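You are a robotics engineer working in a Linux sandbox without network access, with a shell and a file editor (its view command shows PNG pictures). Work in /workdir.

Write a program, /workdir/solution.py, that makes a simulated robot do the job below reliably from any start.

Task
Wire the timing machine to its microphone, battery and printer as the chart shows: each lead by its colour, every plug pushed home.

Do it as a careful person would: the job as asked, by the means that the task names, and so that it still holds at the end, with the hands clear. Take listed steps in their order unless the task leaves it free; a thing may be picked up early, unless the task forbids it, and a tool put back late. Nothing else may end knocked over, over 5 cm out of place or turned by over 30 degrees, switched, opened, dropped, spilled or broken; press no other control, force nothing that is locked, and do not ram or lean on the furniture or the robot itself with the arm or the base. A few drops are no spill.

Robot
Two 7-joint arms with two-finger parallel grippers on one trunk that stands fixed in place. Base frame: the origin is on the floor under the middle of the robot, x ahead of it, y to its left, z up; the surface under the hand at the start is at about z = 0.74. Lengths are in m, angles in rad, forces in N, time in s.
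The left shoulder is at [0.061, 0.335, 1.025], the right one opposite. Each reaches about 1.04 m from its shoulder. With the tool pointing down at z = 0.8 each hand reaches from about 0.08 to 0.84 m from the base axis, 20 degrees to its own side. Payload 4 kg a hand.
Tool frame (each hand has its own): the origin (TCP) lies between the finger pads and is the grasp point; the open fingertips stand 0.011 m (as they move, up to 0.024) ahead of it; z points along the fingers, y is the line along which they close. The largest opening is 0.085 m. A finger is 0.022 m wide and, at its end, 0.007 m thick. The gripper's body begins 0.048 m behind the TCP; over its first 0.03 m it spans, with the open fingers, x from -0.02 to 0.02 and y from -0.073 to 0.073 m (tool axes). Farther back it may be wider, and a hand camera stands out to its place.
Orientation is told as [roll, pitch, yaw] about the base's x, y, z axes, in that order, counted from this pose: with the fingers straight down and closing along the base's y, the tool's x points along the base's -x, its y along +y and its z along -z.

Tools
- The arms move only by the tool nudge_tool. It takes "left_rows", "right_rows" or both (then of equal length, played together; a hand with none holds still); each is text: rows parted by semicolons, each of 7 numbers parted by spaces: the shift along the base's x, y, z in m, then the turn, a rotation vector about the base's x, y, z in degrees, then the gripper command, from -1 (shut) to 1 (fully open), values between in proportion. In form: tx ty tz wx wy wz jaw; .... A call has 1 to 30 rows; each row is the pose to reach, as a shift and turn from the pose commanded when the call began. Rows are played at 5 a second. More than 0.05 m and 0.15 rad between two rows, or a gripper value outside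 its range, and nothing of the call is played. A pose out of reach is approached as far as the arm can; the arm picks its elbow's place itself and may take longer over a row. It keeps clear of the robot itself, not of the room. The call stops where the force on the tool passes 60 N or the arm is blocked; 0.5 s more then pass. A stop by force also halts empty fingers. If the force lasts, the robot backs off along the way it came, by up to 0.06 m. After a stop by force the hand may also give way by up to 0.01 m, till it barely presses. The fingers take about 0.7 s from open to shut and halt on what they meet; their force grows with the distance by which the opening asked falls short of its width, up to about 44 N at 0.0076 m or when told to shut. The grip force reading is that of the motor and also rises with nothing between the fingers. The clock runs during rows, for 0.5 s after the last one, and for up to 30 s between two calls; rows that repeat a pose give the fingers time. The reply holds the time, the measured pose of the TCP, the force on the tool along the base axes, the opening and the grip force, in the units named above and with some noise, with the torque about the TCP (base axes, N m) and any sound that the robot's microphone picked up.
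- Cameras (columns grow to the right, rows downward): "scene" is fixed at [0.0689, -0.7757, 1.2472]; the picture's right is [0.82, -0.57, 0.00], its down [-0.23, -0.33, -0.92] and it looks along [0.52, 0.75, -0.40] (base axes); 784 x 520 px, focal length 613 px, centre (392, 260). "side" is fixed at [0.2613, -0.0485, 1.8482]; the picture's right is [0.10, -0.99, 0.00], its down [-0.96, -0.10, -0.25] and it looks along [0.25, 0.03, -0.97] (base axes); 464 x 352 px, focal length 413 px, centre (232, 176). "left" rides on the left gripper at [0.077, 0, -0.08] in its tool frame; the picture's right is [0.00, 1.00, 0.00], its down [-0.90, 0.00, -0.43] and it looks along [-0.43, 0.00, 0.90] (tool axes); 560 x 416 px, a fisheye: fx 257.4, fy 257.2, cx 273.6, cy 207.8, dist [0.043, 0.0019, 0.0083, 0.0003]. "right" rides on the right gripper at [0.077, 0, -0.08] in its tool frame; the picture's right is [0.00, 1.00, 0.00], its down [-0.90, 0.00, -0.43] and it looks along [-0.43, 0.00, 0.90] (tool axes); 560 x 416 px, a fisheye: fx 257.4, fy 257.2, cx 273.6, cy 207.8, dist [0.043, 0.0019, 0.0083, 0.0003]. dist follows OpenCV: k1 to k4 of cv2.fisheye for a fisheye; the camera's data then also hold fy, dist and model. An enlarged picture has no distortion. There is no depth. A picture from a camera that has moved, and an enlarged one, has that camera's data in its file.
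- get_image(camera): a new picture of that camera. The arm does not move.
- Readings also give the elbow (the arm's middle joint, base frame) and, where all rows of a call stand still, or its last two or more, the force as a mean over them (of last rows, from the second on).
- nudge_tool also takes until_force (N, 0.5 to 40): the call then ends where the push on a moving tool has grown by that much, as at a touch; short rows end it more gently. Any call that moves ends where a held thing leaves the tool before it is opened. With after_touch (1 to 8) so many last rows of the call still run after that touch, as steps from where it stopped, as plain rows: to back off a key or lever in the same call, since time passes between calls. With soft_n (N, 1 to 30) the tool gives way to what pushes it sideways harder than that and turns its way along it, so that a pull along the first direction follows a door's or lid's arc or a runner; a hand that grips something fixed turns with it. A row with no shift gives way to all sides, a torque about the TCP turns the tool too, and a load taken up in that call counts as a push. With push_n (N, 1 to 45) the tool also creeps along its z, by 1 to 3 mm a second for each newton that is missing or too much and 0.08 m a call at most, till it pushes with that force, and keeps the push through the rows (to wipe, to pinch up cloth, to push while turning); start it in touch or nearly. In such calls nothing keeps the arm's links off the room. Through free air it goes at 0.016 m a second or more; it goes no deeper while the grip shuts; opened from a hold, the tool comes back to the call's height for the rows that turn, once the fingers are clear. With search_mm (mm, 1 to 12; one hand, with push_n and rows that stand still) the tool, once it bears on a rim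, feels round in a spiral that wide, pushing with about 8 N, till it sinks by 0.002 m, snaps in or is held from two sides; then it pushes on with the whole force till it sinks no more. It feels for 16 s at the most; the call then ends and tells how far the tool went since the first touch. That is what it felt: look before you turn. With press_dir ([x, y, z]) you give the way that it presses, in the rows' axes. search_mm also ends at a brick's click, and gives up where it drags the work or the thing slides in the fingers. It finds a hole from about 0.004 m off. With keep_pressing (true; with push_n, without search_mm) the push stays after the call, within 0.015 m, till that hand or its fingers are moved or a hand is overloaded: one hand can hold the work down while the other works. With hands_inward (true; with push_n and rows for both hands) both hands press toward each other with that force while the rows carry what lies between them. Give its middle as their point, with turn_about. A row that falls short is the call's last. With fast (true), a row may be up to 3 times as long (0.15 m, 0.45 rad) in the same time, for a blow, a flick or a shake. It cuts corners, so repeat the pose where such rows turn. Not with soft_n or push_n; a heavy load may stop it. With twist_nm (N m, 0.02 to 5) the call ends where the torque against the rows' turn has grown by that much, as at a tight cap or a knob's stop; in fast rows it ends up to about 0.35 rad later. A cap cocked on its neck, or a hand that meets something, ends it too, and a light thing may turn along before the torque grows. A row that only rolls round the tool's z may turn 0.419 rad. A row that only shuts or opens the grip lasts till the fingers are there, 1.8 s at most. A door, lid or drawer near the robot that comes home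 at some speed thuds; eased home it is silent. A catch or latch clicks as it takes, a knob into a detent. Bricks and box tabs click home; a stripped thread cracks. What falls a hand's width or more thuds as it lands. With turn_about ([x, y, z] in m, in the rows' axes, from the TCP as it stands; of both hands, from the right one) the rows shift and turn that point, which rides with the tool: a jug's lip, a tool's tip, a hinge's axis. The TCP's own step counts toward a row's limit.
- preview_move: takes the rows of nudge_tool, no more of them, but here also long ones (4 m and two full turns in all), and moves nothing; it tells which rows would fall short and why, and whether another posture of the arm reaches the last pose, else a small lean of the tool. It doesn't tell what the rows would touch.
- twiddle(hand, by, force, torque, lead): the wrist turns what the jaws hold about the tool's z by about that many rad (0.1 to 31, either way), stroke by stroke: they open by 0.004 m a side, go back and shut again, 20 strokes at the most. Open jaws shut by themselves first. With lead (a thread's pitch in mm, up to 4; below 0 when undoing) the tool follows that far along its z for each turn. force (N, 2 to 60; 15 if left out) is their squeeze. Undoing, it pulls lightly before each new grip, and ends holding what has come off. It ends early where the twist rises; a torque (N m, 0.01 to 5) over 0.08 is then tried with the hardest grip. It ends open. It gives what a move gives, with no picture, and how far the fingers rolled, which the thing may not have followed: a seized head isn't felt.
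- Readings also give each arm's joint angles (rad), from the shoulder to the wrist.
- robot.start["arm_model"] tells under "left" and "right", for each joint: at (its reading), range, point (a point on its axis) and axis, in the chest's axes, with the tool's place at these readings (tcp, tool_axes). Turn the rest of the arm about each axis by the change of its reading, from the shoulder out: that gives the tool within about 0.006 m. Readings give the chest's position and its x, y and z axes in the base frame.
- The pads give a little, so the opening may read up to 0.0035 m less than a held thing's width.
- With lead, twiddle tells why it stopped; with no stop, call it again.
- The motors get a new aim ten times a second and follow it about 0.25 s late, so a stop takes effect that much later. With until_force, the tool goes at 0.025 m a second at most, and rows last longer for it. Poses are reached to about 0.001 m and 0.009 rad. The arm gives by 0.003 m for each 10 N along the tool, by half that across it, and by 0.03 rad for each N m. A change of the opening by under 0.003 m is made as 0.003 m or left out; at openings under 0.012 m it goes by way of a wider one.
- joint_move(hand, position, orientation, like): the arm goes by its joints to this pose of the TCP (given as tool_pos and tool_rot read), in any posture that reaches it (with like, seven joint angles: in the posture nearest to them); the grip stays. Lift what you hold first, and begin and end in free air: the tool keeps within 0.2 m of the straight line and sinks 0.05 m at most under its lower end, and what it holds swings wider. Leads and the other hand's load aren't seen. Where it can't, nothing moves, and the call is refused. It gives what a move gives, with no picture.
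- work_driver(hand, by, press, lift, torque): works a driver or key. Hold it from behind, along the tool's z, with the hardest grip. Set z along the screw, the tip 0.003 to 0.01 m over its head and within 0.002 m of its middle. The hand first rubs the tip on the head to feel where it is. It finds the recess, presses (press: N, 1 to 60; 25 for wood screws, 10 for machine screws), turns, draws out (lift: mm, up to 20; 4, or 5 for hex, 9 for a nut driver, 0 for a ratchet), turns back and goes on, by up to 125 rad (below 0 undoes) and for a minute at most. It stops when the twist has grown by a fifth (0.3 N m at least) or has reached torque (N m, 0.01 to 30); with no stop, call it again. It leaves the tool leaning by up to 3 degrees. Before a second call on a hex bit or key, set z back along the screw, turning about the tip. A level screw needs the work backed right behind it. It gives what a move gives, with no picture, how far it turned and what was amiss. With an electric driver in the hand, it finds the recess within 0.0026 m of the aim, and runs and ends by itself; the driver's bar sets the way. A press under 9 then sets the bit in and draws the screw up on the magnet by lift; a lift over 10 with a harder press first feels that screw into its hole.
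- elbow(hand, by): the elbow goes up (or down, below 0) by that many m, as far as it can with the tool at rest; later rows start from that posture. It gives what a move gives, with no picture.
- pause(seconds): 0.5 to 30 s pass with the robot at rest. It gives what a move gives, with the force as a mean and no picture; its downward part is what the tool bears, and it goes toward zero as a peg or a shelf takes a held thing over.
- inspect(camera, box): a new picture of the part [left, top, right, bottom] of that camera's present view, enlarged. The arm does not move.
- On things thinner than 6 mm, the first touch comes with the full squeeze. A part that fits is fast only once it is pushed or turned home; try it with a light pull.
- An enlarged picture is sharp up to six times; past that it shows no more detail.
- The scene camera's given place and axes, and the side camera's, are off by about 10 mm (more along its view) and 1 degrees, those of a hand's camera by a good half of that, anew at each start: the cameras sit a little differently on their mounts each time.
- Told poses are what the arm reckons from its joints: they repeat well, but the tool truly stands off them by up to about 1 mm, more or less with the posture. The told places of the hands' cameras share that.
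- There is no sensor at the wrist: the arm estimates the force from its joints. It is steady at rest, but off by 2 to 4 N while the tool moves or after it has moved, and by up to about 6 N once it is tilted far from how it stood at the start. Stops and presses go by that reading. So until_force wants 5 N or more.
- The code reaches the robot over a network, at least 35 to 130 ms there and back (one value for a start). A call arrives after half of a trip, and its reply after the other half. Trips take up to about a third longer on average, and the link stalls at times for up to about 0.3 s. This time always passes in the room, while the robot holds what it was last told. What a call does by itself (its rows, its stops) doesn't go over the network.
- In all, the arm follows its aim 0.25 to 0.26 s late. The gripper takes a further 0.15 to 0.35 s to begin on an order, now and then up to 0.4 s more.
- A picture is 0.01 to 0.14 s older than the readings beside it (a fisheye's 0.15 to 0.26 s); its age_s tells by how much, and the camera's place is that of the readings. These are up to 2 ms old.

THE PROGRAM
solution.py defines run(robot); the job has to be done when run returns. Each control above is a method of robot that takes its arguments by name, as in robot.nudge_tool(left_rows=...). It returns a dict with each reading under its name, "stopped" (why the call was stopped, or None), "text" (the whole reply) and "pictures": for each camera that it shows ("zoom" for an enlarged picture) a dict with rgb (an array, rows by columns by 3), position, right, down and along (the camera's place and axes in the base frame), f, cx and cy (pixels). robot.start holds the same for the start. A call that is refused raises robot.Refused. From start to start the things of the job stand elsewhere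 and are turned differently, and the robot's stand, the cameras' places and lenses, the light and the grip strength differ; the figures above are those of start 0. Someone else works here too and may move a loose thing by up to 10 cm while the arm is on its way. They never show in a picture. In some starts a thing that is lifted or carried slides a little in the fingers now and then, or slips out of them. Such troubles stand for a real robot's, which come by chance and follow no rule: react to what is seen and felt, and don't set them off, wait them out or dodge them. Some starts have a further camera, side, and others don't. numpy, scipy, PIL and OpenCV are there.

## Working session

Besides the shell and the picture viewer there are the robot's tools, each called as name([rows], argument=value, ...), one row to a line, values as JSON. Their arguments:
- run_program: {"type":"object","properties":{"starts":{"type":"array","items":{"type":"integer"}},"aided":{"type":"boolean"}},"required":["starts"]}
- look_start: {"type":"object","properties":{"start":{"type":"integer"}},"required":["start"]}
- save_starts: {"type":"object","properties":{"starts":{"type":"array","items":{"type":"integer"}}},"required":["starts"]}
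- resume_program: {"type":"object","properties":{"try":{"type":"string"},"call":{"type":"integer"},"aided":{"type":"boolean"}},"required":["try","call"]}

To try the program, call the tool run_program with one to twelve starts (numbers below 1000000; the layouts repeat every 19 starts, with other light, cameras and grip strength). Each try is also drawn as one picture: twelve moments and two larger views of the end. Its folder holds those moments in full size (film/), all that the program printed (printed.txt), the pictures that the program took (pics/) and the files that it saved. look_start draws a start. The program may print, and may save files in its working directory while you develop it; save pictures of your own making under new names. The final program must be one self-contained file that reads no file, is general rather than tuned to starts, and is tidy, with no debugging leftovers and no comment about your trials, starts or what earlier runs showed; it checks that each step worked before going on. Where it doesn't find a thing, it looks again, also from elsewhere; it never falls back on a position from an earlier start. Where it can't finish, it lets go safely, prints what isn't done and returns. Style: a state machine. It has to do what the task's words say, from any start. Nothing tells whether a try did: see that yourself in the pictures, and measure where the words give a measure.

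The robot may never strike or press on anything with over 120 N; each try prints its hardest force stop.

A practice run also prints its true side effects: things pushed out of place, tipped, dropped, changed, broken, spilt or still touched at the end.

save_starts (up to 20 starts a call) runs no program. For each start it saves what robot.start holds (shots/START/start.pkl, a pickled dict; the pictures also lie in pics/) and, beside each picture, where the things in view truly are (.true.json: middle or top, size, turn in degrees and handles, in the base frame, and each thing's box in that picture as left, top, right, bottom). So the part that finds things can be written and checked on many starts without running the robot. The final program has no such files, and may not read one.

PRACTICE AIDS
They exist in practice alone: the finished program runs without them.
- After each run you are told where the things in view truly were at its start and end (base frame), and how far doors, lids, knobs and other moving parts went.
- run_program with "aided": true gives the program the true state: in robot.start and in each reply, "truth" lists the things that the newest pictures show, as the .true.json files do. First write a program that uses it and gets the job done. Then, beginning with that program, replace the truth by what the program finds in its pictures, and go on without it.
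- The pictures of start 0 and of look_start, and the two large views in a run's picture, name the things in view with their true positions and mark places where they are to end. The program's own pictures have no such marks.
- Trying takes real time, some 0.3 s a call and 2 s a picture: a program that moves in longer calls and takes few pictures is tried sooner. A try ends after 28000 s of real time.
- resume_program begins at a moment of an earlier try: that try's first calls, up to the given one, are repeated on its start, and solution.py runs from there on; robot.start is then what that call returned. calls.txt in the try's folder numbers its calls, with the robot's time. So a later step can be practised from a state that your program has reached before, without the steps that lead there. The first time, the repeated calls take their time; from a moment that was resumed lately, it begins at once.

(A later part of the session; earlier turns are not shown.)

```bash
cd /workdir && cat src/f_job.py
```

```text
# ---------------------------------------------------------------- the job

CARRY_LIFT = 0.070
PLATE_WIDTH = 0.072
BRACING_PRESS, BRACING_PULL = 38, 13
STIFFNESS = 1700.0
HOME_GAP = 0.0015
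# Where the tip is tried in turn: millimetres to the left of the hole's middle and above it.
PECKS = [(0, 0), (0, 1.2), (0, -1.2), (1.2, 0), (-1.2, 0), (0, 2.4), (0, -2.4)]
MOST_TRIES, MOST_PRESSES, MOST_SHIFTS, MOST_STEPS = 8, 3, 3, 600


class State(Enum):
    PREPARE = auto()
    MAKE_ROOM = auto()
    SCAN = auto()
    CHOOSE = auto()
    INSPECT = auto()
    GRASP = auto()
    CARRY = auto()
    BRACE = auto()
    AIM = auto()
    ENTER = auto()
    DRIVE = auto()
    RELEASE = auto()
    VERIFY = auto()
    REGRIP = auto()
    PUT_DOWN = auto()
    FREE = auto()
    CHECK = auto()
    FINISH = auto()
    DONE = auto()


class Hold:
    """How a plug sits in a hand, told as its pose away from where the grip is meant to have it."""

    def __init__(self, hand, lead, tilt):
        self.hand, self.lead, self.off = hand, lead, np.zeros(5)
        self.tcp, self.axes = lead.grip(self.off, tilt)

    @property
    def plug(self):
        """The plug's pose now."""
        turn = self.hand.axes @ self.axes.T
        x, y, z = turn @ turned(*self.off[3:])[:, 0]
        return np.array([*(self.hand.tcp + turn @ (self.off[:3] - self.tcp)), np.arctan2(y, x), np.arcsin(z)])

    def tool_for(self, plug, roll=0.0):
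        """The tool pose that brings the plug to a pose."""
        turn = turned(*plug[3:], roll) @ turned(*self.off[3:]).T
        return plug[:3] + turn @ (self.tcp - self.off[:3]), turn @ self.axes

    def is_shut_on_plug(self):
        return abs(self.hand.read("finger_gap") - self.lead.grip_width) < 0.0015

    def measure(self, view):
        """See how the plug sits. Returns whether it is there and sits well enough to be plugged in."""
        view = View(view.picture, self.tcp, self.axes, self.hand.mount)
        leeway = np.array([0.003, 0.002, 0.003, 0.003, 0.2])
        self.off, share = max((self.lead.fit(view, start, leeway, held=True)
                               for start in (self.off + [by, 0, 0, 0, 0] for by in (0.0, 0.004, -0.004))),
                              key=lambda fit: round(fit[1], 1))
        dbg('held', self.hand.read('finger_gap'), self.off[:3] * 1000, np.degrees(self.off[3:]), share, fit=(view, self.lead, self.off, True))  #DBG
        return self.is_shut_on_plug() and share > 0.55 and abs(self.off[4]) < 0.2 and abs(self.off[0]) < 0.009


class Wiring:
    """The state machine. Each state does one step, checks it, and names the next."""

    def __init__(self, robot):
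        self.bench = Bench(robot)
        self.tries = {(lead, end): 0 for lead in self.bench.leads for end in (0, 1)}
        self.presses, self.fumbles = dict(self.tries), dict(self.tries)
        self.home, self.clicked = set(), set()
        self.scans = self.shifts = 0
        self.lead = self.end = self.hand = self.stance = self.plug = self.plan = None
        self.hold = self.target = self.unloaded = self.microphone_home = None
        self.braced = False
        self.problem = None

    def run(self):
        state, steps = State.PREPARE, 0
        while state is not State.DONE:
            steps += 1
            if steps > MOST_STEPS and state is State.CHOOSE:
                self.problem, state = "too many steps", State.FINISH
            dbg('==', state.name, self.lead and self.lead.colour, self.end, self.hand and self.hand.name, tag=state.name + ' ' + (self.lead.colour if self.lead else ''))  #DBG
            state = getattr(self, state.name.lower())()

    @property
    def device(self):
        return self.bench.devices[self.lead.sockets[self.end][0]]

    @property
    def key(self):
        return self.lead, self.end

    def prepare(self):
        """Find the devices and learn where the cameras sit."""
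        bench = self.bench
        for hand in bench.hands:
            hand.park()
        if not bench.find_devices(list(bench.devices)):
            self.problem = "a device was not found"
            return State.FINISH
        for hand in sorted(bench.hands, key=lambda hand: hand.parked):
            if not (bench.calibrate(hand) or bench.find_devices([MACHINE]) and bench.calibrate(hand)):
                self.problem = f"the {hand.name} camera could not be calibrated"
                return State.FINISH
            for name in (MICROPHONE,) if hand.side > 0 else ("battery", "printer"):
                if not bench.locate(hand, bench.devices[name]):
                    self.problem = f"the {name} could not be located"
                    return State.FINISH
        self.microphone_home = bench.devices[MICROPHONE].pose
        return State.CHOOSE

    def make_room(self):
        """Shift the microphone a little by the ends of its plate, so that the hands can work at its sockets."""
        bench, hand, device = self.bench, self.bench.hands[0], self.bench.devices[MICROPHONE]
        self.shifts += 1
        goal = bench.roomy_pose(device, self.microphone_home) if bench.locate(hand, device) else None
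        dbg('goal', device.pose, goal)  #DBG
        if goal is None:
            return State.CHOOSE
        grips = [[(device.point(0.0, 0.102, pose) + 0.056 * heading(pose[2]) - 0.008 * axes[:, 2], axes)
                  for pose in (device.pose, goal) for axes in [tool_axes(pose[2], tilt)]]
                 for tilt in np.radians([5, 15, 25])]
        grip, there = max(grips, key=lambda poses: min(hand.slack(*poses) / 4, bench.clearance(poses[0], 0.082, device)))
        hand.travel(*raised(grip, 0.035), opening=0.082)
        if self.descend(*grip):
            unloaded = hand.force
            hand.go(opening=PLATE_WIDTH - 0.009)
            dbg('plate', hand.read('finger_gap'), hand.force)  #DBG
            if abs(hand.read("finger_gap") - PLATE_WIDTH) < 0.004:
                for _ in range(3):
                    hand.go(*there, step=0.003, until_force=25, pace=0.04)
                    dbg('dragged', (hand.tcp - there[0]) * 1000, hand.read('tool_rot'), hand.force, hand.read('moment'), hand.read('finger_gap'))  #DBG
                hand.bear(np.zeros(3), unloaded)
                hand.strain[:] = 0.0
                device.pose = goal
            hand.go(opening=0.082)
        bench.locate(hand, device)
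        return State.CHOOSE

    def unseen(self):
        """The leads with a loose plug whose place is not known."""
        bench = self.bench
        return [lead for lead in bench.leads if len(bench.loose[lead]) < len(bench.open_ends(lead))
                and any(self.tries[lead, end] < MOST_TRIES for end in bench.open_ends(lead))]

    def scan(self):
        """Look down on the table, from ever more places, until every loose plug has been seen."""
        bench = self.bench
        self.scans += 1
        fronts = np.array([device.pose[:2] for device in bench.devices.values()])
        outside = fronts[[0, -1]] + [[0.0, 0.14], [0.0, -0.14]]
        rounds = [fronts - [0.15, 0.0], np.vstack([outside - [0.13, 0.0], fronts - [0.26, 0.0]]),
                  np.vstack([fronts, outside]) - [0.03, 0.05]]
        for places in rounds:
            places = list(places)
            while places and self.unseen():
                wanted = [bench.seat(lead, end)[1] for lead in self.unseen() for end in bench.open_ends(lead)]
                working = [hand.tcp[1] for hand in bench.hands if not hand.parked] or [0.0]
                places.sort(key=lambda p: min(abs(p[1] - y) for y in wanted) + 0.5 * abs(p[1] - working[0]))
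                place = places.pop(0)
                hand = bench.hand_for(place[1])
                bench.look_down(hand, place, 0.33)
                bench.survey(hand, place, 0.19)
        return State.CHOOSE

    def choose(self):
        """Pick the next plug and its socket."""
        bench = self.bench
        if self.shifts < MOST_SHIFTS and not bench.is_handy(bench.devices[MICROPHONE], 0.006):
            return State.MAKE_ROOM
        options = []
        for lead in bench.leads:
            plugs, ends = sorted(bench.loose[lead], key=lambda plug: -plug.pose[1]), bench.open_ends(lead)
            if len(plugs) == 1:
                ends = [min(ends, key=lambda end: abs(bench.seat(lead, end)[1] - plugs[0].pose[1]))]
            for plug, end in zip(plugs, ends):
                if self.tries[lead, end] < MOST_TRIES:
                    options.append((self.effort(lead, end, plug), lead, end, plug.pose))
        if self.unseen() and self.scans < (1 if options else 3):
            return State.SCAN
        if not options:
            return State.CHECK
        dbg([(round(o[0], 1), o[1].colour, o[2]) for o in options])  #DBG
        _, self.lead, self.end, self.plug = min(options, key=lambda option: option[0])
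        self.tries[self.key] += 1
        self.scans = 0
        ways = self.ways(*self.key, self.plug)
        self.hand = ways[0].hand if ways else bench.hand_for(self.plug[1])
        return State.INSPECT

    def effort(self, lead, end, plug):
        """How much speaks against doing this plug next."""
        bench = self.bench
        ways = self.ways(lead, end, plug.pose)
        effort = 3.0 * self.tries[lead, end] + 10.0 * (not plug.free) + 4.0 * (not ways)
        effort += 0.5 * bool(ways and ways[0].hand.parked) - 3.0 * len(bench.plugged[lead])
        for other in bench.loose[lead]:
            if other is not plug:
                spread = (bench.seat(lead, end)[1] - other.pose[1]) * (1 if end == 0 else -1)
                effort += 100.0 * max(0.07 - spread, 0.0)
        ends = [backed(bench.seat(lead, end), by)[:2] for end, by in ((0, 0.03), (0, 0.22), (1, 0.22), (1, 0.03))]
        t = np.linspace(0, 1, 30)[:, None]
        arc = (1 - t) ** 3 * ends[0] + 3 * t * (1 - t) ** 2 * ends[1] + 3 * t * t * (1 - t) * ends[2] + t ** 3 * ends[3]
        for other in bench.leads:
            for sighting in bench.loose[other] if other is not lead else ():
                effort += 1.5 * (np.linalg.norm(arc - middle_of(sighting.pose)[:2], axis=1).min() < 0.03)
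        return effort

    def ways(self, lead, end, plug, spare=0.0):
        """The stances in which a plug can go straight from the table to its socket, the best first."""
        ways = []
        for stance in self.bench.stances(lead, end):
            grip = lead.grip(plug, stance.tilt)
            slack = stance.hand.slack(grip, raised(grip, CARRY_LIFT))
            if slack > spare and self.bench.clearance(grip, lead.opening) > 0.004:
                ways.append((stance.cost - 20 * min(slack, 0.04), stance))
        return [stance for _, stance in sorted(ways, key=lambda way: way[0])]

    def inspect(self):
        """Measure the socket, then the plug from straight above, and see whether it can be taken."""
        bench, hand, lead = self.bench, self.hand, self.lead
        if self.ways(*self.key, self.plug) and not bench.locate(hand, self.device):
            return State.CHOOSE
        middle = middle_of(self.plug)
        bench.look_down(hand, middle, 0.28)
        self.plan = bench.survey(hand, middle + [0.01, 0.0, 0.0], 0.16)
        near = [plug for plug in bench.loose[lead] if np.linalg.norm(middle_of(plug.pose) - middle) < 0.03]
        if not near:
            self.forget(self.plug)
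            return State.CHOOSE
        view = hand.look([middle_of(near[0].pose) + [i * 0.045, j * 0.045, 0] for i in (-1, 1) for j in (-1, 1)])
        self.plug, share = lead.fit(view, near[0].pose, np.array([0.003, 0.003, 0.0002, 0.2, 0.002]))
        free = share > 0.5 and self.plan.is_free(lead, self.plug) and self.fumbles[self.key] < 2
        dbg('overhead', self.plug, share, free, fit=(view, lead, self.plug, False))  #DBG
        if share < 0.3:
            self.forget(near[0].pose)
            return State.CHOOSE
        near[0].pose = self.plug
        ways = self.ways(*self.key, self.plug) if free else []
        for self.stance in ways:
            grip = lead.grip(self.plug, self.stance.tilt)
            route = [grip, raised(grip, CARRY_LIFT), *bench.approach(*self.key, self.stance.tilt, self.stance.roll)]
            if self.stance.hand is hand and hand.reaches(*route):
                dbg('stance', hand.name, np.degrees([self.stance.tilt, self.stance.roll]), len(self.stance.braces))  #DBG
                return State.GRASP
        return State.CHOOSE if ways and all(way.hand is not hand for way in ways) else State.FREE

    def grasp(self):
        """Take the plug from the table by its body."""
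        self.hand.travel(*self.lead.grip(self.plug, self.stance.tilt, above=0.05), opening=self.lead.opening)
        if not self.close_in(0.0):
            self.fumbles[self.key] += 1
            return State.CHOOSE
        self.forget(self.plug)
        return State.CARRY

    def close_in(self, roll):
        """Look once more from just above the plug, and close on its body. Returns whether it is well held."""
        hand, lead, tilt = self.hand, self.lead, self.stance.tilt
        hand.go(*lead.grip(self.plug, tilt, roll, 0.025), step=0.01)
        view = self.look_at_plug(self.plug)
        plug, share = lead.fit(view, self.plug, np.array([0.002, 0.003, 0.002, 0.1, 0.1]), (0.004, 0.002, 0.0007))
        dbg('near', (plug - self.plug)[:3] @ turned(plug[3]) * 1000, np.degrees(plug - self.plug)[3:], share, fit=(view, lead, plug, False))  #DBG
        plug[2] = max(plug[2], TABLE + lead.thickness / 2)
        if share < 0.55 or not self.descend(*lead.grip(plug, tilt, roll), turned(plug[3], 0.0, roll)[:, 2]):
            return False
        hand.go(opening=0.0)
        self.hold = Hold(hand, lead, tilt)
        if self.hold.measure(self.look_at_plug(self.hold.plug)):
            return True
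        hand.go(opening=lead.opening + 0.004)
        return False

    def look_at_plug(self, plug, *more):
        corners = [(s, t, z) for s in (-0.042, 0.012) for t in (-0.016, 0.016) for z in (-0.006, 0.006)]
        return self.hand.look([*placed(np.array(corners), plug), *more])

    def descend(self, tcp, axes, up=UP):
        """Lower the open fingers to a pose. Returns whether they got there without meeting anything."""
        hand = self.hand
        hand.go(tcp + (hand.tcp - tcp) @ up * up, axes)
        hand.go(tcp + 0.006 * up, axes, step=0.004, until_force=9)
        if (hand.tcp - tcp) @ up < 0.008:
            hand.go(tcp, axes, step=0.0015, until_force=7)
        dbg('descend', (hand.tcp - tcp) * 1000, hand.force)  #DBG
        return (hand.tcp - tcp) @ up < 0.0015

    def forget(self, plug):
        """Drop the sighting of a plug."""
        self.bench.loose[self.lead] = [old for old in self.bench.loose[self.lead] if not overlap(old.pose, plug)]

    def convey(self, tcp, axes):
        """Carry a load level to a pose, drawing back first if a device is in the way. Returns whether it is there."""
        hand = self.hand
        start = hand.tcp
        for back in (0.0, 0.02, 0.04, 0.07, 0.10):
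            x = min(start[0], tcp[0]) - back
< truncated lines 306-307 >
...or a, b in zip(corners, corners[1:]) for share in np.linspace(0, 1, 8)]
            room = [min(self.bench.clearance((point, turn), 0.06) for turn in (hand.axes, axes)) for point in path]
            if min(room) > min(0.025, room[0] - 0.002, room[-1] - 0.002):
                break
        return all(hand.feel(corner, axes if corner[1] == tcp[1] else hand.axes) for corner in corners[1:])

    def sighting_pose(self):
        """The tool pose with the plug before its socket, so placed that the camera sees past it."""
        seat, stance = self.bench.seat(*self.key), self.stance
        before = backed(seat, self.lead.tip_length + SIGHTING_GAP)
        aside = -0.36 * (self.hold.off[1] - self.hand.mount[0])
        before[:3] += turned(seat[3], 0.0, stance.roll) @ [0.0, aside, 0.006 - 0.021 * stance.tilt]
        return self.hold.tool_for(before, stance.roll)

    def carry(self):
        """Lift the plug and bring it in front of its socket."""
        hand, (tcp, axes) = self.hand, self.sighting_pose()
        over = tcp + (CARRY_LIFT + 0.01 - SOCKET_HEIGHT) * UP
        there = (hand.feel(np.array([*hand.tcp[:2], over[2]])) and self.hold.is_shut_on_plug()
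                 and self.convey(over, axes) and hand.feel(tcp, axes))
        dbg('carried', there, hand.read('finger_gap'), (hand.tcp - tcp) * 1000, hand.force)  #DBG
        if not self.hold.is_shut_on_plug():
            hand.go(opening=self.lead.opening)
            return State.CHOOSE
        return State.BRACE if there and hand.is_at(tcp, axes, 0.004) else State.PUT_DOWN

    def brace(self):
        """Hold the device down with the other hand, if that can get there."""
        helper, failed = self.bench.other(self.hand), set()
        self.braced = False
        for place, axes in self.stance.braces:
            tcp = touching(self.device, place, axes)
            if place not in failed and helper.reaches((above(tcp), axes), (tcp, axes)):
                self.braced = self.hold_down(helper, tcp, axes)
                dbg('brace', self.braced, np.array(place), axes[:, 2], axes[:, 0])  #DBG
                if self.braced:
                    break
                helper.park()
                failed.add(place)
        dbg('braced' if self.braced else 'NOT BRACED')  #DBG
        return State.DRIVE if self.end in self.bench.plugged[self.lead] else State.AIM

    def hold_down(self, helper, tcp, axes):
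        """Set the shut fingertips on the device's top, press, and draw against the push to come."""
        helper.go(above(tcp), axes, opening=0.0, step=0.03)
        if not (helper.is_at(above(tcp), axes, 0.006) and helper.feel(tcp + 0.007 * UP, axes, limit=9)):
            return False
        unloaded = helper.force
        helper.go(tcp - 0.008 * UP, axes, step=0.002, until_force=8)
        dbg('touch', (helper.tcp - tcp) * 1000, helper.force - unloaded)  #DBG
        return (abs(helper.tcp[2] - tcp[2]) < 0.005
                and helper.bear(-BRACING_PRESS * UP - BRACING_PULL * heading(self.device.pose[2]), unloaded))

    def aim(self):
        """See plug and socket in one picture."""
        self.target = self.bench.seat(*self.key)
        view = self.look_at_plug(self.hold.plug, *placed(0.012 * np.vstack([np.eye(3), -np.eye(3)]), self.target))
        socket = self.device.socket_in(view, self.lead.sockets[self.end][1])
        dbg('socket', None if socket is None else (socket - self.target[:3]) * 1000, self.device.score)  #DBG
        if not self.hold.measure(view) or socket is None and self.tries[self.key] < 3:
            return State.PUT_DOWN
        self.target[:3] = self.target[:3] if socket is None else socket
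        return State.ENTER

    def depth(self):
        """How far the tip is past the device's front."""
        return (self.hold.plug - self.target)[:3] @ heading(self.target[3]) + self.lead.tip_length

    def enter(self):
        """Bring the tip into the hole, trying round about if it meets the rim."""
        hand, frame = self.hand, turned(self.target[3])
        hand.snapped = False
        for peck in PECKS:
            def at(depth):
                shoulder = frame @ [depth - self.lead.tip_length, *np.divide(peck, 1000)]
                return self.hold.tool_for(self.target + [*shoulder, 0.0, 0.0], self.stance.roll)

            for gap in (0.006, 0.003) if any(peck) else (0.013, 0.007, 0.003):
                hand.go(*at(-gap), step=0.004)
            self.unloaded = hand.force
            dbg('  before', (self.hold.plug - self.target)[:3] @ frame * 1000 + [self.lead.tip_length * 1000, 0, 0], np.degrees(self.hold.plug - self.target)[3:])  #DBG
            hand.go(*at(0.0075), step=0.0012, until_force=12 if self.braced else 8)
            dbg('entry', peck, (self.hold.plug - self.target)[:3] @ frame * 1000 + [self.lead.tip_length * 1000, 0, 0], (self.unloaded - hand.force) @ frame, bool(hand.readings['stopped']))  #DBG
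            if self.depth() > 0.0026:
                return State.DRIVE
            hand.shift(-0.012 * frame[:, 0], step=0.004)
        return State.PUT_DOWN

    def load(self):
        """How hard the hand pushes the plug on."""
        return (self.unloaded - self.hand.force) @ heading(self.target[3])

    def drive(self):
        """Push the plug on, ever harder, until it has snapped in; then once more against its seat."""
        hand, lead = self.hand, self.lead
        for force in (22, 30, 38, 44, 0):
            last = hand.snapped or not force
            more, left = np.clip((20 if last else force) - self.load(), 6.0, 40.0), lead.tip_length - self.depth()
            if left < -0.008:
                break
            hand.shift((max(left, 0.0) + 0.002 + more / STIFFNESS) * heading(self.target[3]), step=0.002,
                       until_force=more)
            dbg('  drive', force, (self.hold.plug - self.target)[:3] @ turned(self.target[3]) * 1000, (self.unloaded - hand.force) @ turned(self.target[3]), self.bench.other(hand).force, hand.snapped, bool(hand.readings['stopped']))  #DBG
            if last:
                break
        if hand.snapped:
            self.clicked.add(self.key)
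        elif self.depth() < 0.4 * lead.tip_length:
            hand.shift(-(self.depth() + 0.015) * heading(self.target[3]), step=0.003)
            self.bench.note_plugged(*self.key, False)
            return State.PUT_DOWN
        return State.RELEASE

    def release(self):
        """Take the load off, let go of plug and device, and draw away."""
        hand = self.hand
        ahead, _, up = turned(self.target[3], 0.0, self.stance.roll).T
        if self.load() > 5:
            hand.shift(-0.8 * (self.load() - 3) / STIFFNESS * ahead, step=0.003)
        dbg('unloaded', (self.unloaded - hand.force) @ turned(self.target[3]))  #DBG
        hand.go(opening=self.lead.opening + 0.002)
        self.bench.take(hand).shift(0.03 * up - 0.006 * ahead, step=0.01, rest=0)
        hand.shift(0.03 * UP - 0.02 * ahead, rest=0)
        self.bench.note_plugged(*self.key, True)
        return State.VERIFY

    def verify(self):
        """Look at how the plug sits in its socket."""
        hand = self.bench.hand_for(self.device.pose[1])
        if not self.bench.locate(hand, self.device):
            return State.CHOOSE
        return State.REGRIP if self.needs_press(hand) else State.CHOOSE

    def needs_press(self, hand):
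        """Note whether the plug is home, part way in or gone. Returns whether it is to be pressed again."""
        key, seat = self.key, self.bench.seat(*self.key)
        self.plug = self.bench.examine(hand, *key)
        self.home.discard(key)
        if self.plug is None:
            self.bench.note_plugged(*key, False)
            self.clicked.discard(key)
        elif (seat - self.plug)[:3] @ heading(seat[3]) < HOME_GAP and (key in self.clicked or self.presses[key]):
            self.home.add(key)
        return self.plug is not None and key not in self.home and self.presses[key] < MOST_PRESSES

    def regrip(self):
        """Take a plug that is part way in by its body again, and set it straight."""
        bench, lead = self.bench, self.lead
        stances = bench.stances(*self.key)
        self.presses[self.key] += 1
        if not stances:
            return State.CHOOSE
        self.stance = stances[(self.presses[self.key] - 1) % len(stances)]
        hand = self.hand = bench.take(self.stance.hand)
        self.target, tilt, roll = bench.seat(*self.key), self.stance.tilt, self.stance.roll
        tcp, axes = lead.grip(self.plug, tilt, roll, 0.04)
        hand.travel(tcp - 0.02 * heading(self.target[3]), axes, opening=lead.opening)
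        if not self.close_in(roll):
            hand.go(tcp - 0.02 * heading(self.target[3]), step=0.01)
            return State.VERIFY
        self.unloaded, hand.snapped = hand.force, False
        hand.go(*self.hold.tool_for(np.array([*self.hold.plug[:3], *self.target[3:]]), roll))
        return State.BRACE

    def put_down(self):
        """Lay the held plug on the table, to take it afresh."""
        hand, lead = self.bench.take(self.hand), self.lead
        plug = backed(self.hold.plug * [1, 1, 1, 1, 0], 0.02)
        while self.bench.clearance(lead.grip(np.array([*plug[:2], TABLE, *plug[3:]]), self.stance.tilt), 0.1) < 0.005:
            plug = backed(plug, 0.01)
        hand.feel(*lead.grip(plug, self.stance.tilt))
        plug = np.array([*self.hold.plug[:2], TABLE + lead.thickness / 2, plug[3], 0.0])
        hand.go(*lead.grip(plug, self.stance.tilt, above=0.001), step=0.005, until_force=7)
        hand.go(opening=lead.opening)
        self.bench.loose[lead].append(Sighting(plug, 1.0, True))
        return State.CHOOSE

    def free(self):
        """Move a plug that is hemmed in or out of reach to a clear place, by its body or by its cable."""
        bench, lead, plug = self.bench, self.lead, self.plug
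        holds = [(point, yaw, CABLE_OPENING) for point, yaw in self.plan.holds_on(lead, plug)]
        if self.plan.is_free(lead, plug) and self.fumbles[self.key] < 2:
            holds.insert(0, (middle_of(plug), plug[3], lead.opening))
        self.fumbles[self.key] = 0
        clear = self.clear_place()
        dbg('free', plug, clear, len(holds))  #DBG
        for point, yaw, opening in holds[:12]:
            near = np.linalg.norm(point - plug[:3]) < 0.10
            goal = clear if near else backed(plug, 0.045)
            turn = turned(goal[3] - plug[3])
            draw = 0.005 if near and not self.plan.is_covered(lead, plug) else 0.045
            for hand, flip, tilt in product((self.hand, bench.other(self.hand)), (0.0, np.pi), np.radians([0, 20, -12])):
                axes = tool_axes(yaw + flip, tilt)
                tcp = np.array([*(point - 0.024 * axes[:, 2])[:2], TABLE + fingertip_reach(tilt)[1] + 0.0008])
                drawn = tcp - draw * heading(yaw)
                there = np.array([*(goal[:3] + turn @ (tcp - plug[:3]))[:2], tcp[2]]) if near else drawn
                poses = [(tcp, axes), (drawn + 0.008 * UP, axes),
                         (there + (0.06 if near else 0.008) * UP, turn @ axes), (there, turn @ axes)]
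                if hand.slack(*poses) > 0 and min(bench.clearance(pose, opening) for pose in poses) > 0.004:
                    bench.take(hand).rise()
                    if hand.reaches(*poses):
                        dbg('free by', hand.name, point, yaw, flip, opening, tilt)  #DBG
                        self.hand = hand
                        self.relay(poses, opening, goal)
                        return State.CHOOSE
        dbg('NO HOLD')  #DBG
        return State.CHOOSE

    def clear_place(self):
        """The best pose nearby to lay the plug at: with room round it, in easy reach and towards its socket."""
        plan, lead, plug = self.plan, self.lead, self.plug
        moving = plan.colours[lead.colour] & (np.linalg.norm(plan.points - middle_of(plug), axis=-1) < 0.09)
        moving |= cv2.dilate(plan.behind([placed(lead.tip, plug)]).astype(np.uint8), np.ones((7, 7))) > 0
        room = cv2.distanceTransform((plan.table & plan.seen & ~(plan.leads & ~moving)).astype(np.uint8), cv2.DIST_L2, 5)
        yaw = plug[3] + np.clip(np.clip(plug[3], -0.3, 0.3) - plug[3], -1.4, 1.4)
        spots = plan.points[::8, ::8].reshape(-1, 3)
        clear = np.min([plan.at(room, spots + s * heading(yaw)) * plan.CELL + spare
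                        for s, spare in ((lead.tip_length, 0.012), (0.0, 0.0), (-0.014, 0.0), (-0.028, 0.0),
                                         (-0.045, 0.012))], 0)
        seat = backed(self.bench.seat(*self.key), 0.08)
        moved = np.linalg.norm(spots - plug[:3], axis=1)
        costs = moved + 0.6 * np.linalg.norm(spots - seat[:3], axis=1) - 10 * np.minimum(clear, 0.032) + (moved < 0.015)
        goals = [np.array([*spots[i, :2], TABLE + lead.thickness / 2, yaw, 0.0]) for i in np.argsort(costs)[:250]]
        return next((goal for goal in goals if self.ways(*self.key, goal, 0.015)), goals[0])

    def relay(self, poses, opening, goal):
        """Take hold at the first of four tool poses, draw out, cross over and lay down at the last."""
        hand = self.hand
        grip, drawn, over, there = poses
        hand.travel(*raised(grip, 0.045), opening=opening)
        if not self.descend(*grip):
            self.fumbles[self.key] += 1
            return
        hand.go(opening=0.0)
        dbg('relay gap', hand.read('finger_gap'))  #DBG
        moved = hand.feel(*drawn) and hand.feel(np.array([*hand.tcp[:2], over[0][2]])) and self.convey(*over)
        hand.go(np.array([*hand.tcp[:2], there[0][2] + 0.001]), step=0.005, until_force=7)
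        hand.go(opening=opening + 0.002)
        self.forget(self.plug)
        if moved:
            self.bench.loose[self.lead].append(Sighting(goal, 1.0, True))

    def check(self):
        """Look at every socket once more; a plug that is no longer home is done again."""
        bench = self.bench
        count = len(self.home)
        for name, device in bench.devices.items():
            hand = bench.hand_for(device.pose[1])
            ends = [(lead, end) for lead in bench.leads for end in bench.plugged[lead] if lead.sockets[end][0] == name]
            if ends and bench.locate(hand, device):
                for self.lead, self.end in ends:
                    if self.needs_press(hand):
                        return State.REGRIP
        self.scans = 0
        return State.CHOOSE if len(self.home) < count else State.FINISH

    def finish(self):
        """Take the hands clear and report what is not done."""
        for hand in self.bench.hands:
            hand.park()
        if self.problem:
            print(f"Stopped: {self.problem}.")
        left = [f"{lead.colour} lead at {' '.join(lead.sockets[end])}"
                for lead, end in self.tries if (lead, end) not in self.home]
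        print("Not done: " + "; ".join(left) + "." if left else "All ten plugs are home.")
        return State.DONE
```

```bash
cd /workdir && cat src/e_bench.py && sed -n 300,312p src/f_job.py
```

```text
# ---------------------------------------------------------------- the bench

MICROPHONE, MACHINE = "microphone", "timing machine"
GRIP_TILTS = np.radians([20, 27, 34, 15])
SIGHTING_GAP = 0.020
# Where to look for the devices from: y, then x, height over the table, yaw and tilt in degrees.
LOOKOUTS = [(0.12, 0.42, 0.21, 0, 30), (0.30, 0.44, 0.21, 0, 25), (-0.20, 0.42, 0.21, 0, 30),
            (0.10, 0.35, 0.19, 0, 20), (0.20, 0.36, 0.19, 25, 15), (-0.10, 0.35, 0.19, -15, 20),
            (-0.36, 0.46, 0.21, 0, 25), (0.20, 0.54, 0.20, 10, 30), (-0.20, 0.54, 0.20, 0, 30),
            (0.46, 0.46, 0.21, -10, 25), (-0.02, 0.46, 0.20, 20, 30)]
# Views that tell a camera's mount: distance from the front, then bearing, tilt and roll in degrees.
CALIBRATION_VIEWS = [(0.21, 0, 20, 0), (0.21, 25, 20, -18), (0.22, 25, 22, 20), (0.16, 0, 2, 0),
                     (0.22, -25, 22, -20), (0.21, -25, 20, 18), (0.18, 0, 36, 0), (0.28, 0, 24, 0)]
LOCATING_VIEWS = [(0.19, 0, 20, 0), (0.17, 20, 18, 0), (0.17, -20, 18, 0), (0.19, 30, 28, 15), (0.19, -30, 28, -15)]


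@dataclass
class Sighting:
    """A loose plug as last seen."""
    pose: np.ndarray
    score: float
    free: bool


@dataclass
class Stance:
    """A way of holding a plug at its socket, with the poses in which the other hand can hold the device."""
    cost: float
    hand: Hand
    tilt: float
    roll: float
    room: float
    braces: list


def touching(device, place, axes):
    """The tool position at which the lowest part of the shut fingertips rests on a place of a device's top."""
    across, depth, height = place
    corners = np.array([(x, y, 0.024) for x in (-0.011, 0.011) for y in (-0.007, 0.007)]) @ np.swapaxes(axes, -1, -2)
    lowest = corners[..., 2].min(-1, keepdims=True)
    weights = np.exp((lowest - corners[..., 2]) / 0.002)[..., None]
    tip = np.concatenate([((weights * corners).sum(-2) / weights.sum(-2))[..., :2], lowest], -1)
    return device.point(across, height) + depth * heading(device.pose[2]) - tip


def above(tcp):
    return np.array([*tcp[:2], max(tcp[2] + 0.035, CLEAR_HEIGHT)])


class Bench:
    """What the robot knows of the devices and leads, and its ways of finding out."""

    def __init__(self, robot):
        readings = dict(robot.start)
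        self.hands = [Hand(robot, name, readings) for name in ("left", "right")]
        self.devices = make_devices()
        self.leads = make_leads()
        self.plugged = {lead: set() for lead in self.leads}
        self.loose = {lead: [] for lead in self.leads}
        self.known_stances = {}

    def open_ends(self, lead):
        return [end for end in (0, 1) if end not in self.plugged[lead]]

    def note_plugged(self, lead, end, plugged):
        name, label = lead.sockets[end]
        for group, member in ((self.plugged[lead], end), (self.devices[name].taken, label)):
            (group.add if plugged else group.discard)(member)

    def seat(self, lead, end):
        """The pose of a plug that is home in one of its lead's sockets."""
        name, label = lead.sockets[end]
        return np.array([*self.devices[name].socket(label), self.devices[name].pose[2], 0.0])

    def clearance(self, pose, opening, but=None):
        """How near the hand at a pose comes to a device."""
        return self.distance(pose[0] + hand_outline(opening) @ pose[1].T, but).min()

    def distance(self, points, but=None):
        return np.min([device.distance(points) for device in self.devices.values() if device is not but], 0)

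    def other(self, hand):
        return self.hands[hand is self.hands[0]]

    def take(self, hand):
        """Clear the table for one hand."""
        self.other(hand).park()
        return hand

    def approach(self, lead, end, tilt, roll):
        """The tool poses of bringing a plug down before its socket and pushing it home."""
        seat = self.seat(lead, end)
        before = backed(seat, lead.tip_length + SIGHTING_GAP)
        return [raised(lead.grip(before, tilt, roll), 0.03), lead.grip(before, tilt, roll),
                lead.grip(backed(seat, 0.015), tilt, roll), lead.grip(seat, tilt, roll)]

    def postures(self, lead, end):
        """How the hands can hold a plug at its socket: (cost, hand, tilt, roll, room from the other devices)."""
        device, postures = self.devices[lead.sockets[end][0]], []
        for tilt in GRIP_TILTS:
            for roll in np.radians([0, 14, -14, 26, -26] if lead.round else [0]):
                poses = self.approach(lead, end, tilt, roll)
                room = min(self.clearance(pose, lead.opening, device) for pose in poses)
                for hand in self.hands if room > 0.003 else ():
                    slack = hand.slack(*poses)
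                    cost = 3 * abs(tilt - GRIP_TILTS[0]) + 3 * abs(roll) - 200 * min(room, 0.012) - 20 * min(slack, 0.04)
                    postures += [(cost, hand, tilt, roll, room)] * bool(slack > 0)
        return sorted(postures, key=lambda posture: posture[0])

    def stances(self, lead, end):
        """The ways of working at a socket, the best first; only those with the device held, if there are any."""
        poses = np.array([device.pose for device in self.devices.values()])
        known = self.known_stances.get((lead, end))
        if known is None or np.any(abs(known[0] - poses) > [0.004, 0.004, 0.05, 1.0]):
            stances = {}
            for cost, hand, tilt, roll, room in self.postures(lead, end):
                if not getattr(stances.get((hand, tilt)), "braces", None):
                    effort, braces = self.braces(self.other(hand), lead, end, self.approach(lead, end, tilt, roll)[1:])
                    if braces or (hand, tilt) not in stances:
                        stances[hand, tilt] = Stance(cost + effort, hand, tilt, roll, room, braces)
            usable = [stance for stance in stances.values() if stance.braces] or stances.values()
            known = self.known_stances[lead, end] = poses, sorted(usable, key=lambda stance: stance.cost)
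        return known[1]

    def braces(self, hand, lead, end, taken):
        """Where a hand can press on a device's top, behind a socket and clear of the other hand's poses.

        Returns the cost of the best way, and a list of (across, depth and height of the place, tool axes).
        """
        name, label = lead.sockets[end]
        device, outline = self.devices[name], hand_outline(0.0)
        upper, line = outline[outline[:, 2] < 0.0], device.offsets[label]

        def room(tcp, axes):
            points = tcp[:, None] + upper @ axes.transpose(0, 2, 1)
            behind = device.depth + 0.05 - (points - device.point(0.0, 0.0)) @ heading(device.pose[2])
            return np.min([self.distance(points), behind, *(hand_distance(points, *pose) for pose in taken)], 0).min(1)

        angles = np.radians(np.reshape(np.meshgrid(np.arange(-20, 80, 14), np.arange(8, 61, 8.5),
                                                   np.arange(0, 360, 45)), (3, -1)).T)
        straight = np.arctan2(*(device.point(0.0, 0.0) - hand.shoulder)[1::-1])
        leaning = (Rotation.from_euler("ZYZ", angles * [-hand.side, -1, 1] + [straight, 0, 0]).as_matrix()
                   @ FINGERS_DOWN)
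        turn = Rotation.from_matrix(leaning @ FINGERS_DOWN.T).magnitude()
        options = []
        for place in {(np.clip(line - hand.side * aside, low, high), depth, height)
                      for low, high, depth, height in BARE_STRIPS[name] for aside in (0.0, 0.03)}:
            tcp = touching(device, place, leaning)
            slack = hand.slack((tcp, leaning))
            near = np.flatnonzero(slack > 0)
            gap = room(tcp[near], leaning[near])
            costs = (1.2 * angles[near, 1] + 0.3 * turn[near] + 20 * abs(place[0] - line) + 0.5 * (place[2] == 0.114)
                     - 80 * np.minimum(gap, 0.028) - 12 * np.minimum(slack[near], 0.05))
            options += [(cost, place, leaning[i]) for cost, i in zip(costs[gap > 0.010], near[gap > 0.010])]
        shares, braces = np.linspace(0, 1, 12)[:, None], []
        for cost, place, axes in sorted(options, key=lambda option: option[0])[:100]:
            tcp = touching(device, place, axes)
            back = Rotation.from_matrix(FINGERS_DOWN @ axes.T).as_rotvec()
            path = np.vstack([above(tcp) + shares * (goal - above(tcp)) for goal in (hand.berth, tcp)])
            turns = Rotation.from_rotvec(np.vstack([shares * back, 0 * shares * back])).as_matrix() @ axes
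            if len(braces) < 12 and room(path, turns).min() > 0.010:
                braces.append((cost, place, axes))
        return braces[0][0] if braces else 0.0, [brace[1:] for brace in braces]

    def is_handy(self, device, room, held=True):
        """Whether a hand gets to each open socket of a device with that much room, and the other can hold it."""
        ends = [(lead, end) for lead in self.leads for end in self.open_ends(lead) if lead.sockets[end][0] == device.name]
        return (all(any(posture[-1] >= room for posture in self.postures(*key)) for key in ends) and
                (not held or all(any(s.room >= room and s.braces for s in self.stances(*key)) for key in ends)))

    def roomy_pose(self, device, home):
        """The nearest pose of a device, not far from its home, at which it is handy; None if there is none."""
        def centre(pose):
            return pose[:2] + device.depth / 2 * heading(pose[2])[:2]

        start = device.pose
        moves = product(np.arange(-0.04, 0.001, 0.01), np.arange(0.0, 0.041, 0.01), np.radians(np.arange(-24, 1, 6)))
        goals = [np.array([*(centre(home) + move[:2] - device.depth / 2 * heading(home[2] + move[2])[:2]),
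                           home[2] + move[2], 0.0]) for move in moves if np.hypot(*move[:2]) < 0.041]
        goals.sort(key=lambda goal: np.linalg.norm(centre(goal) - centre(start)) + 0.12 * abs(goal[2] - start[2]))
        try:
            for (room, held), device.pose in product(((0.013, True), (0.007, True), (0.007, False)), goals):
                right_side = np.linspace(*device.corners()[4:6], 12)
                if self.distance(right_side, device).min() > 0.010 and self.is_handy(device, room, held):
                    return device.pose
        finally:
            device.pose = start
        return None

    def hand_for(self, y):
        """The hand to look at a place with: the one at work if it gets there, else the nearer."""
        for hand in self.hands:
            if not hand.parked and hand.side * y > -0.06:
                return self.take(hand)
        return self.take(self.hands[0 if y > 0 else 1])

    def find_devices(self, names):
        """Look along the bench until these devices are placed. Returns whether all are."""
        for name in names:
            self.devices[name].pose = None
        for y, x, height, yaw, tilt in LOOKOUTS:
            missing = [self.devices[name] for name in names if self.devices[name].pose is None]
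            if not missing:
                break
            hand, yaw = self.hand_for(y), np.radians(yaw)
            hand.travel(np.array([x, y, TABLE + height]), tool_axes(yaw, np.radians(tilt)), opening=FULL_OPENING)
            ahead = hand.tcp * [1, 1, 0] + TABLE * UP
            view = hand.look([ahead + 0.15 * heading(yaw) + u * leftward(yaw) for u in (-0.2, 0.2)]
                             + [ahead + 0.5 * heading(yaw) + 0.07 * UP, ahead + 0.02 * heading(yaw)])
            for device in missing:
                likeness, pose = device.search(view)
                dbg('search', y, device.name, round(likeness, 2), pose)  #DBG
                if likeness > 0.62 and not any(other.pose is not None and np.hypot(*(other.pose - pose)[:2]) < 0.07
                                               for other in self.devices.values()):
                    device.pose = pose * [1, 1, 1, 0]
        return all(self.devices[name].pose is not None for name in names)

    def facing(self, hand, device, distance, bearing, tilt, roll):
        """A tool pose from which the camera sees a device's front."""
        yaw = device.pose[2] + np.radians(bearing)
        axes = tool_axes(yaw, np.radians(tilt), np.radians(roll))
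        tcp = hand.below(device.point(0.0, 0.0) - distance * heading(yaw), axes)
        return np.array([*tcp[:2], CLEAR_HEIGHT + 0.0005 * abs(roll)]), axes

    def look_at(self, hand, device):
        half = device.half + 0.02
        return hand.look(device.point(np.array([-half, half, -half, half]), np.array([-0.01, -0.01, 0.08, 0.08])))

    def calibrate(self, hand):
        """Learn where a hand's camera sits, and the mat's tint in it. Returns whether that worked."""
        device, sightings = self.devices[MACHINE], []
        self.take(hand)
        for stance in CALIBRATION_VIEWS:
            pose = self.facing(hand, device, *stance)
            if not hand.reaches(pose):
                dbg('skip', stance)  #DBG
                continue
            hand.travel(*pose, opening=FULL_OPENING)
            view = self.look_at(hand, device)
            found = device.follow(view, device.pose, (0.014, 0.004, 0.002), 0.004)
            if found is None or device.likeness(view, found[0]) < 0.45:
                likeness, pose = device.search(view)
                found = device.follow(view, pose, (0.003,), 0.004) if likeness > 0.55 else None
            if found is None:
                dbg('unseen', stance)  #DBG
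                continue
            if hand.mat_tint is None:
                strip = device.point(np.linspace(-0.08, 0.08, 50), np.zeros(50), found[0])
                strip = strip - np.multiply.outer(np.linspace(0.025, 0.06, 20), heading(found[0][2]))[:, None]
                hand.mat_tint = np.median(tint_of(view.sample(strip)).reshape(-1, 2), 0)
            sightings.append((view, found[1]))
            misfit = hand.calibrate(device, sightings)
            dbg(len(found[1]), hand.mount * 1000, round(misfit, 2), device.pose)  #DBG
        if len(sightings) < 4 or misfit > 1.5:
            return False
        hand.lift += device.pose[3]
        device.pose[3] = 0.0
        return True

    def locate(self, hand, device):
        """Measure a device's pose with one hand, looking further if it has moved. Returns whether it was found."""
        last = device.pose
        for lookout in range(2):
            stands = [self.facing(hand, device, *stance) for stance in LOCATING_VIEWS]
            for stand in sorted(stands, key=lambda pose: -min(hand.slack(pose), 0.0))[:3]:
                self.take(hand).travel(*stand, opening=FULL_OPENING)
                view = self.look_at(hand, device)
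                found = device.follow(view, device.pose, (0.02, 0.004, 0.0015))
                if found is None or device.likeness(view, found[0]) < 0.6 - 0.05 * len(device.taken):
                    dbg('not followed', device.name, found and (len(found[1]), device.likeness(view, found[0])))  #DBG
                    likeness, pose = device.search(view)
                    found = device.follow(view, pose, (0.004, 0.0015)) if likeness > 0.65 else None
                if found is not None:
                    dbg('locate', device.name, len(found[1]), found[0], (found[0] - device.pose) * 1000, device.likeness(view, found[0]), np.median(abs(device.misfit(view, found[1], found[0]))))  #DBG
                    device.pose = found[0] * [1, 1, 1, 0]
                    return True
                dbg('NOT LOCATED', device.name)  #DBG
            if lookout or not self.find_devices([device.name]):
                break
        device.pose = last
        return False

    def examine(self, hand, lead, end):
        """How a plug sits in its socket, seen from where the device was located; None if it isn't there."""
        seat = self.seat(lead, end)
        corners = [(s, t, 0.0) for s in (-0.04 - lead.tip_length, 0.01) for t in (-0.02, 0.02)]
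        view = hand.look(placed(np.array(corners), seat))
        leeway = np.array([0.003, 0.0005, 0.0002, 0.04, 0.03])
        plug, share = max((lead.fit(view, backed(seat, gap), leeway) for gap in np.arange(0, lead.tip_length, 0.003)),
                          key=lambda fit: fit[1])
        dbg('examine', lead.colour, end, (plug - seat)[:3] @ turned(seat[3]) * 1000, (plug - seat)[3:], share, fit=(view, lead, plug, False))  #DBG
        return plug if share > 0.6 else None

    def look_down(self, hand, place, height):
        """Hold a hand's camera over a place, as nearly as the arm allows."""
        stands = []
        for tilt, roll, ahead in ((0, 0, 0.0), (-10, 0, 0.0), (0, 15, 0.0), (0, 0, 0.04), (10, 15, 0.0), (0, 30, 0.0),
                                  (-15, 0, 0.04), (15, 30, 0.0), (-20, 0, 0.08)):
            axes = tool_axes(0.0, np.radians(tilt), -hand.side * np.radians(roll))
            stands.append((hand.below(np.array([place[0] + ahead, place[1], TABLE + height]), axes), axes))
        self.take(hand).travel(*max(stands, key=lambda stand: min(hand.slack(stand), 0.005)))

    def survey(self, hand, middle, half):
        """Make a plan of the table round a point from where a hand stands, and note the plugs in it."""
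        view = hand.look([(middle[0] + i * half, middle[1] + j * half, TABLE)
                          for i, j in ((1, 0), (-1, 0), (0, 1), (0, -1))])
        solids = [device.corners() for device in self.devices.values()]
        solids += [placed(np.vstack([lead.body, lead.sleeve]), self.seat(lead, end))
                   for lead in self.leads for end in self.plugged[lead]]
        plan = Plan(view, middle, half, hand.mat_tint, self.leads, solids)
        for lead in self.leads:
            fresh = [Sighting(pose, score, plan.is_free(lead, pose))
                     for score, pose in plan.plugs[lead.colour] if plan.shows(pose)]
            stale = [old for old in self.loose[lead]
                     if not plan.shows(old.pose) and not any(overlap(old.pose, new.pose) for new in fresh)]
            self.loose[lead] = sorted(fresh + stale, key=lambda plug: -plug.score)[:len(self.open_ends(lead))]
        dbg('survey', hand.name, middle[:2], [(lead.colour, s.pose[[0, 1, 3]].round(3).tolist(), round(s.score, 2), s.free) for lead in self.leads for s in self.loose[lead]], plan=plan)  #DBG
        return plan
    def convey(self, tcp, axes):
        """Carry a load level to a pose, drawing back first if a device is in the way. Returns whether it is there."""
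        hand = self.hand
        start = hand.tcp
        for back in (0.0, 0.02, 0.04, 0.07, 0.10):
            x = min(start[0], tcp[0]) - back
            corners = [start, np.array([x, *start[1:]]), np.array([x, *tcp[1:]]), tcp] if back else [start, tcp]
            path = [a + share * (b - a) for a, b in zip(corners, corners[1:]) for share in np.linspace(0, 1, 8)]
            room = [min(self.bench.clearance((point, turn), 0.06) for turn in (hand.axes, axes)) for point in path]
            if min(room) > min(0.025, room[0] - 0.002, room[-1] - 0.002):
                break
        return all(hand.feel(corner, axes if corner[1] == tcp[1] else hand.axes) for corner in corners[1:])
```

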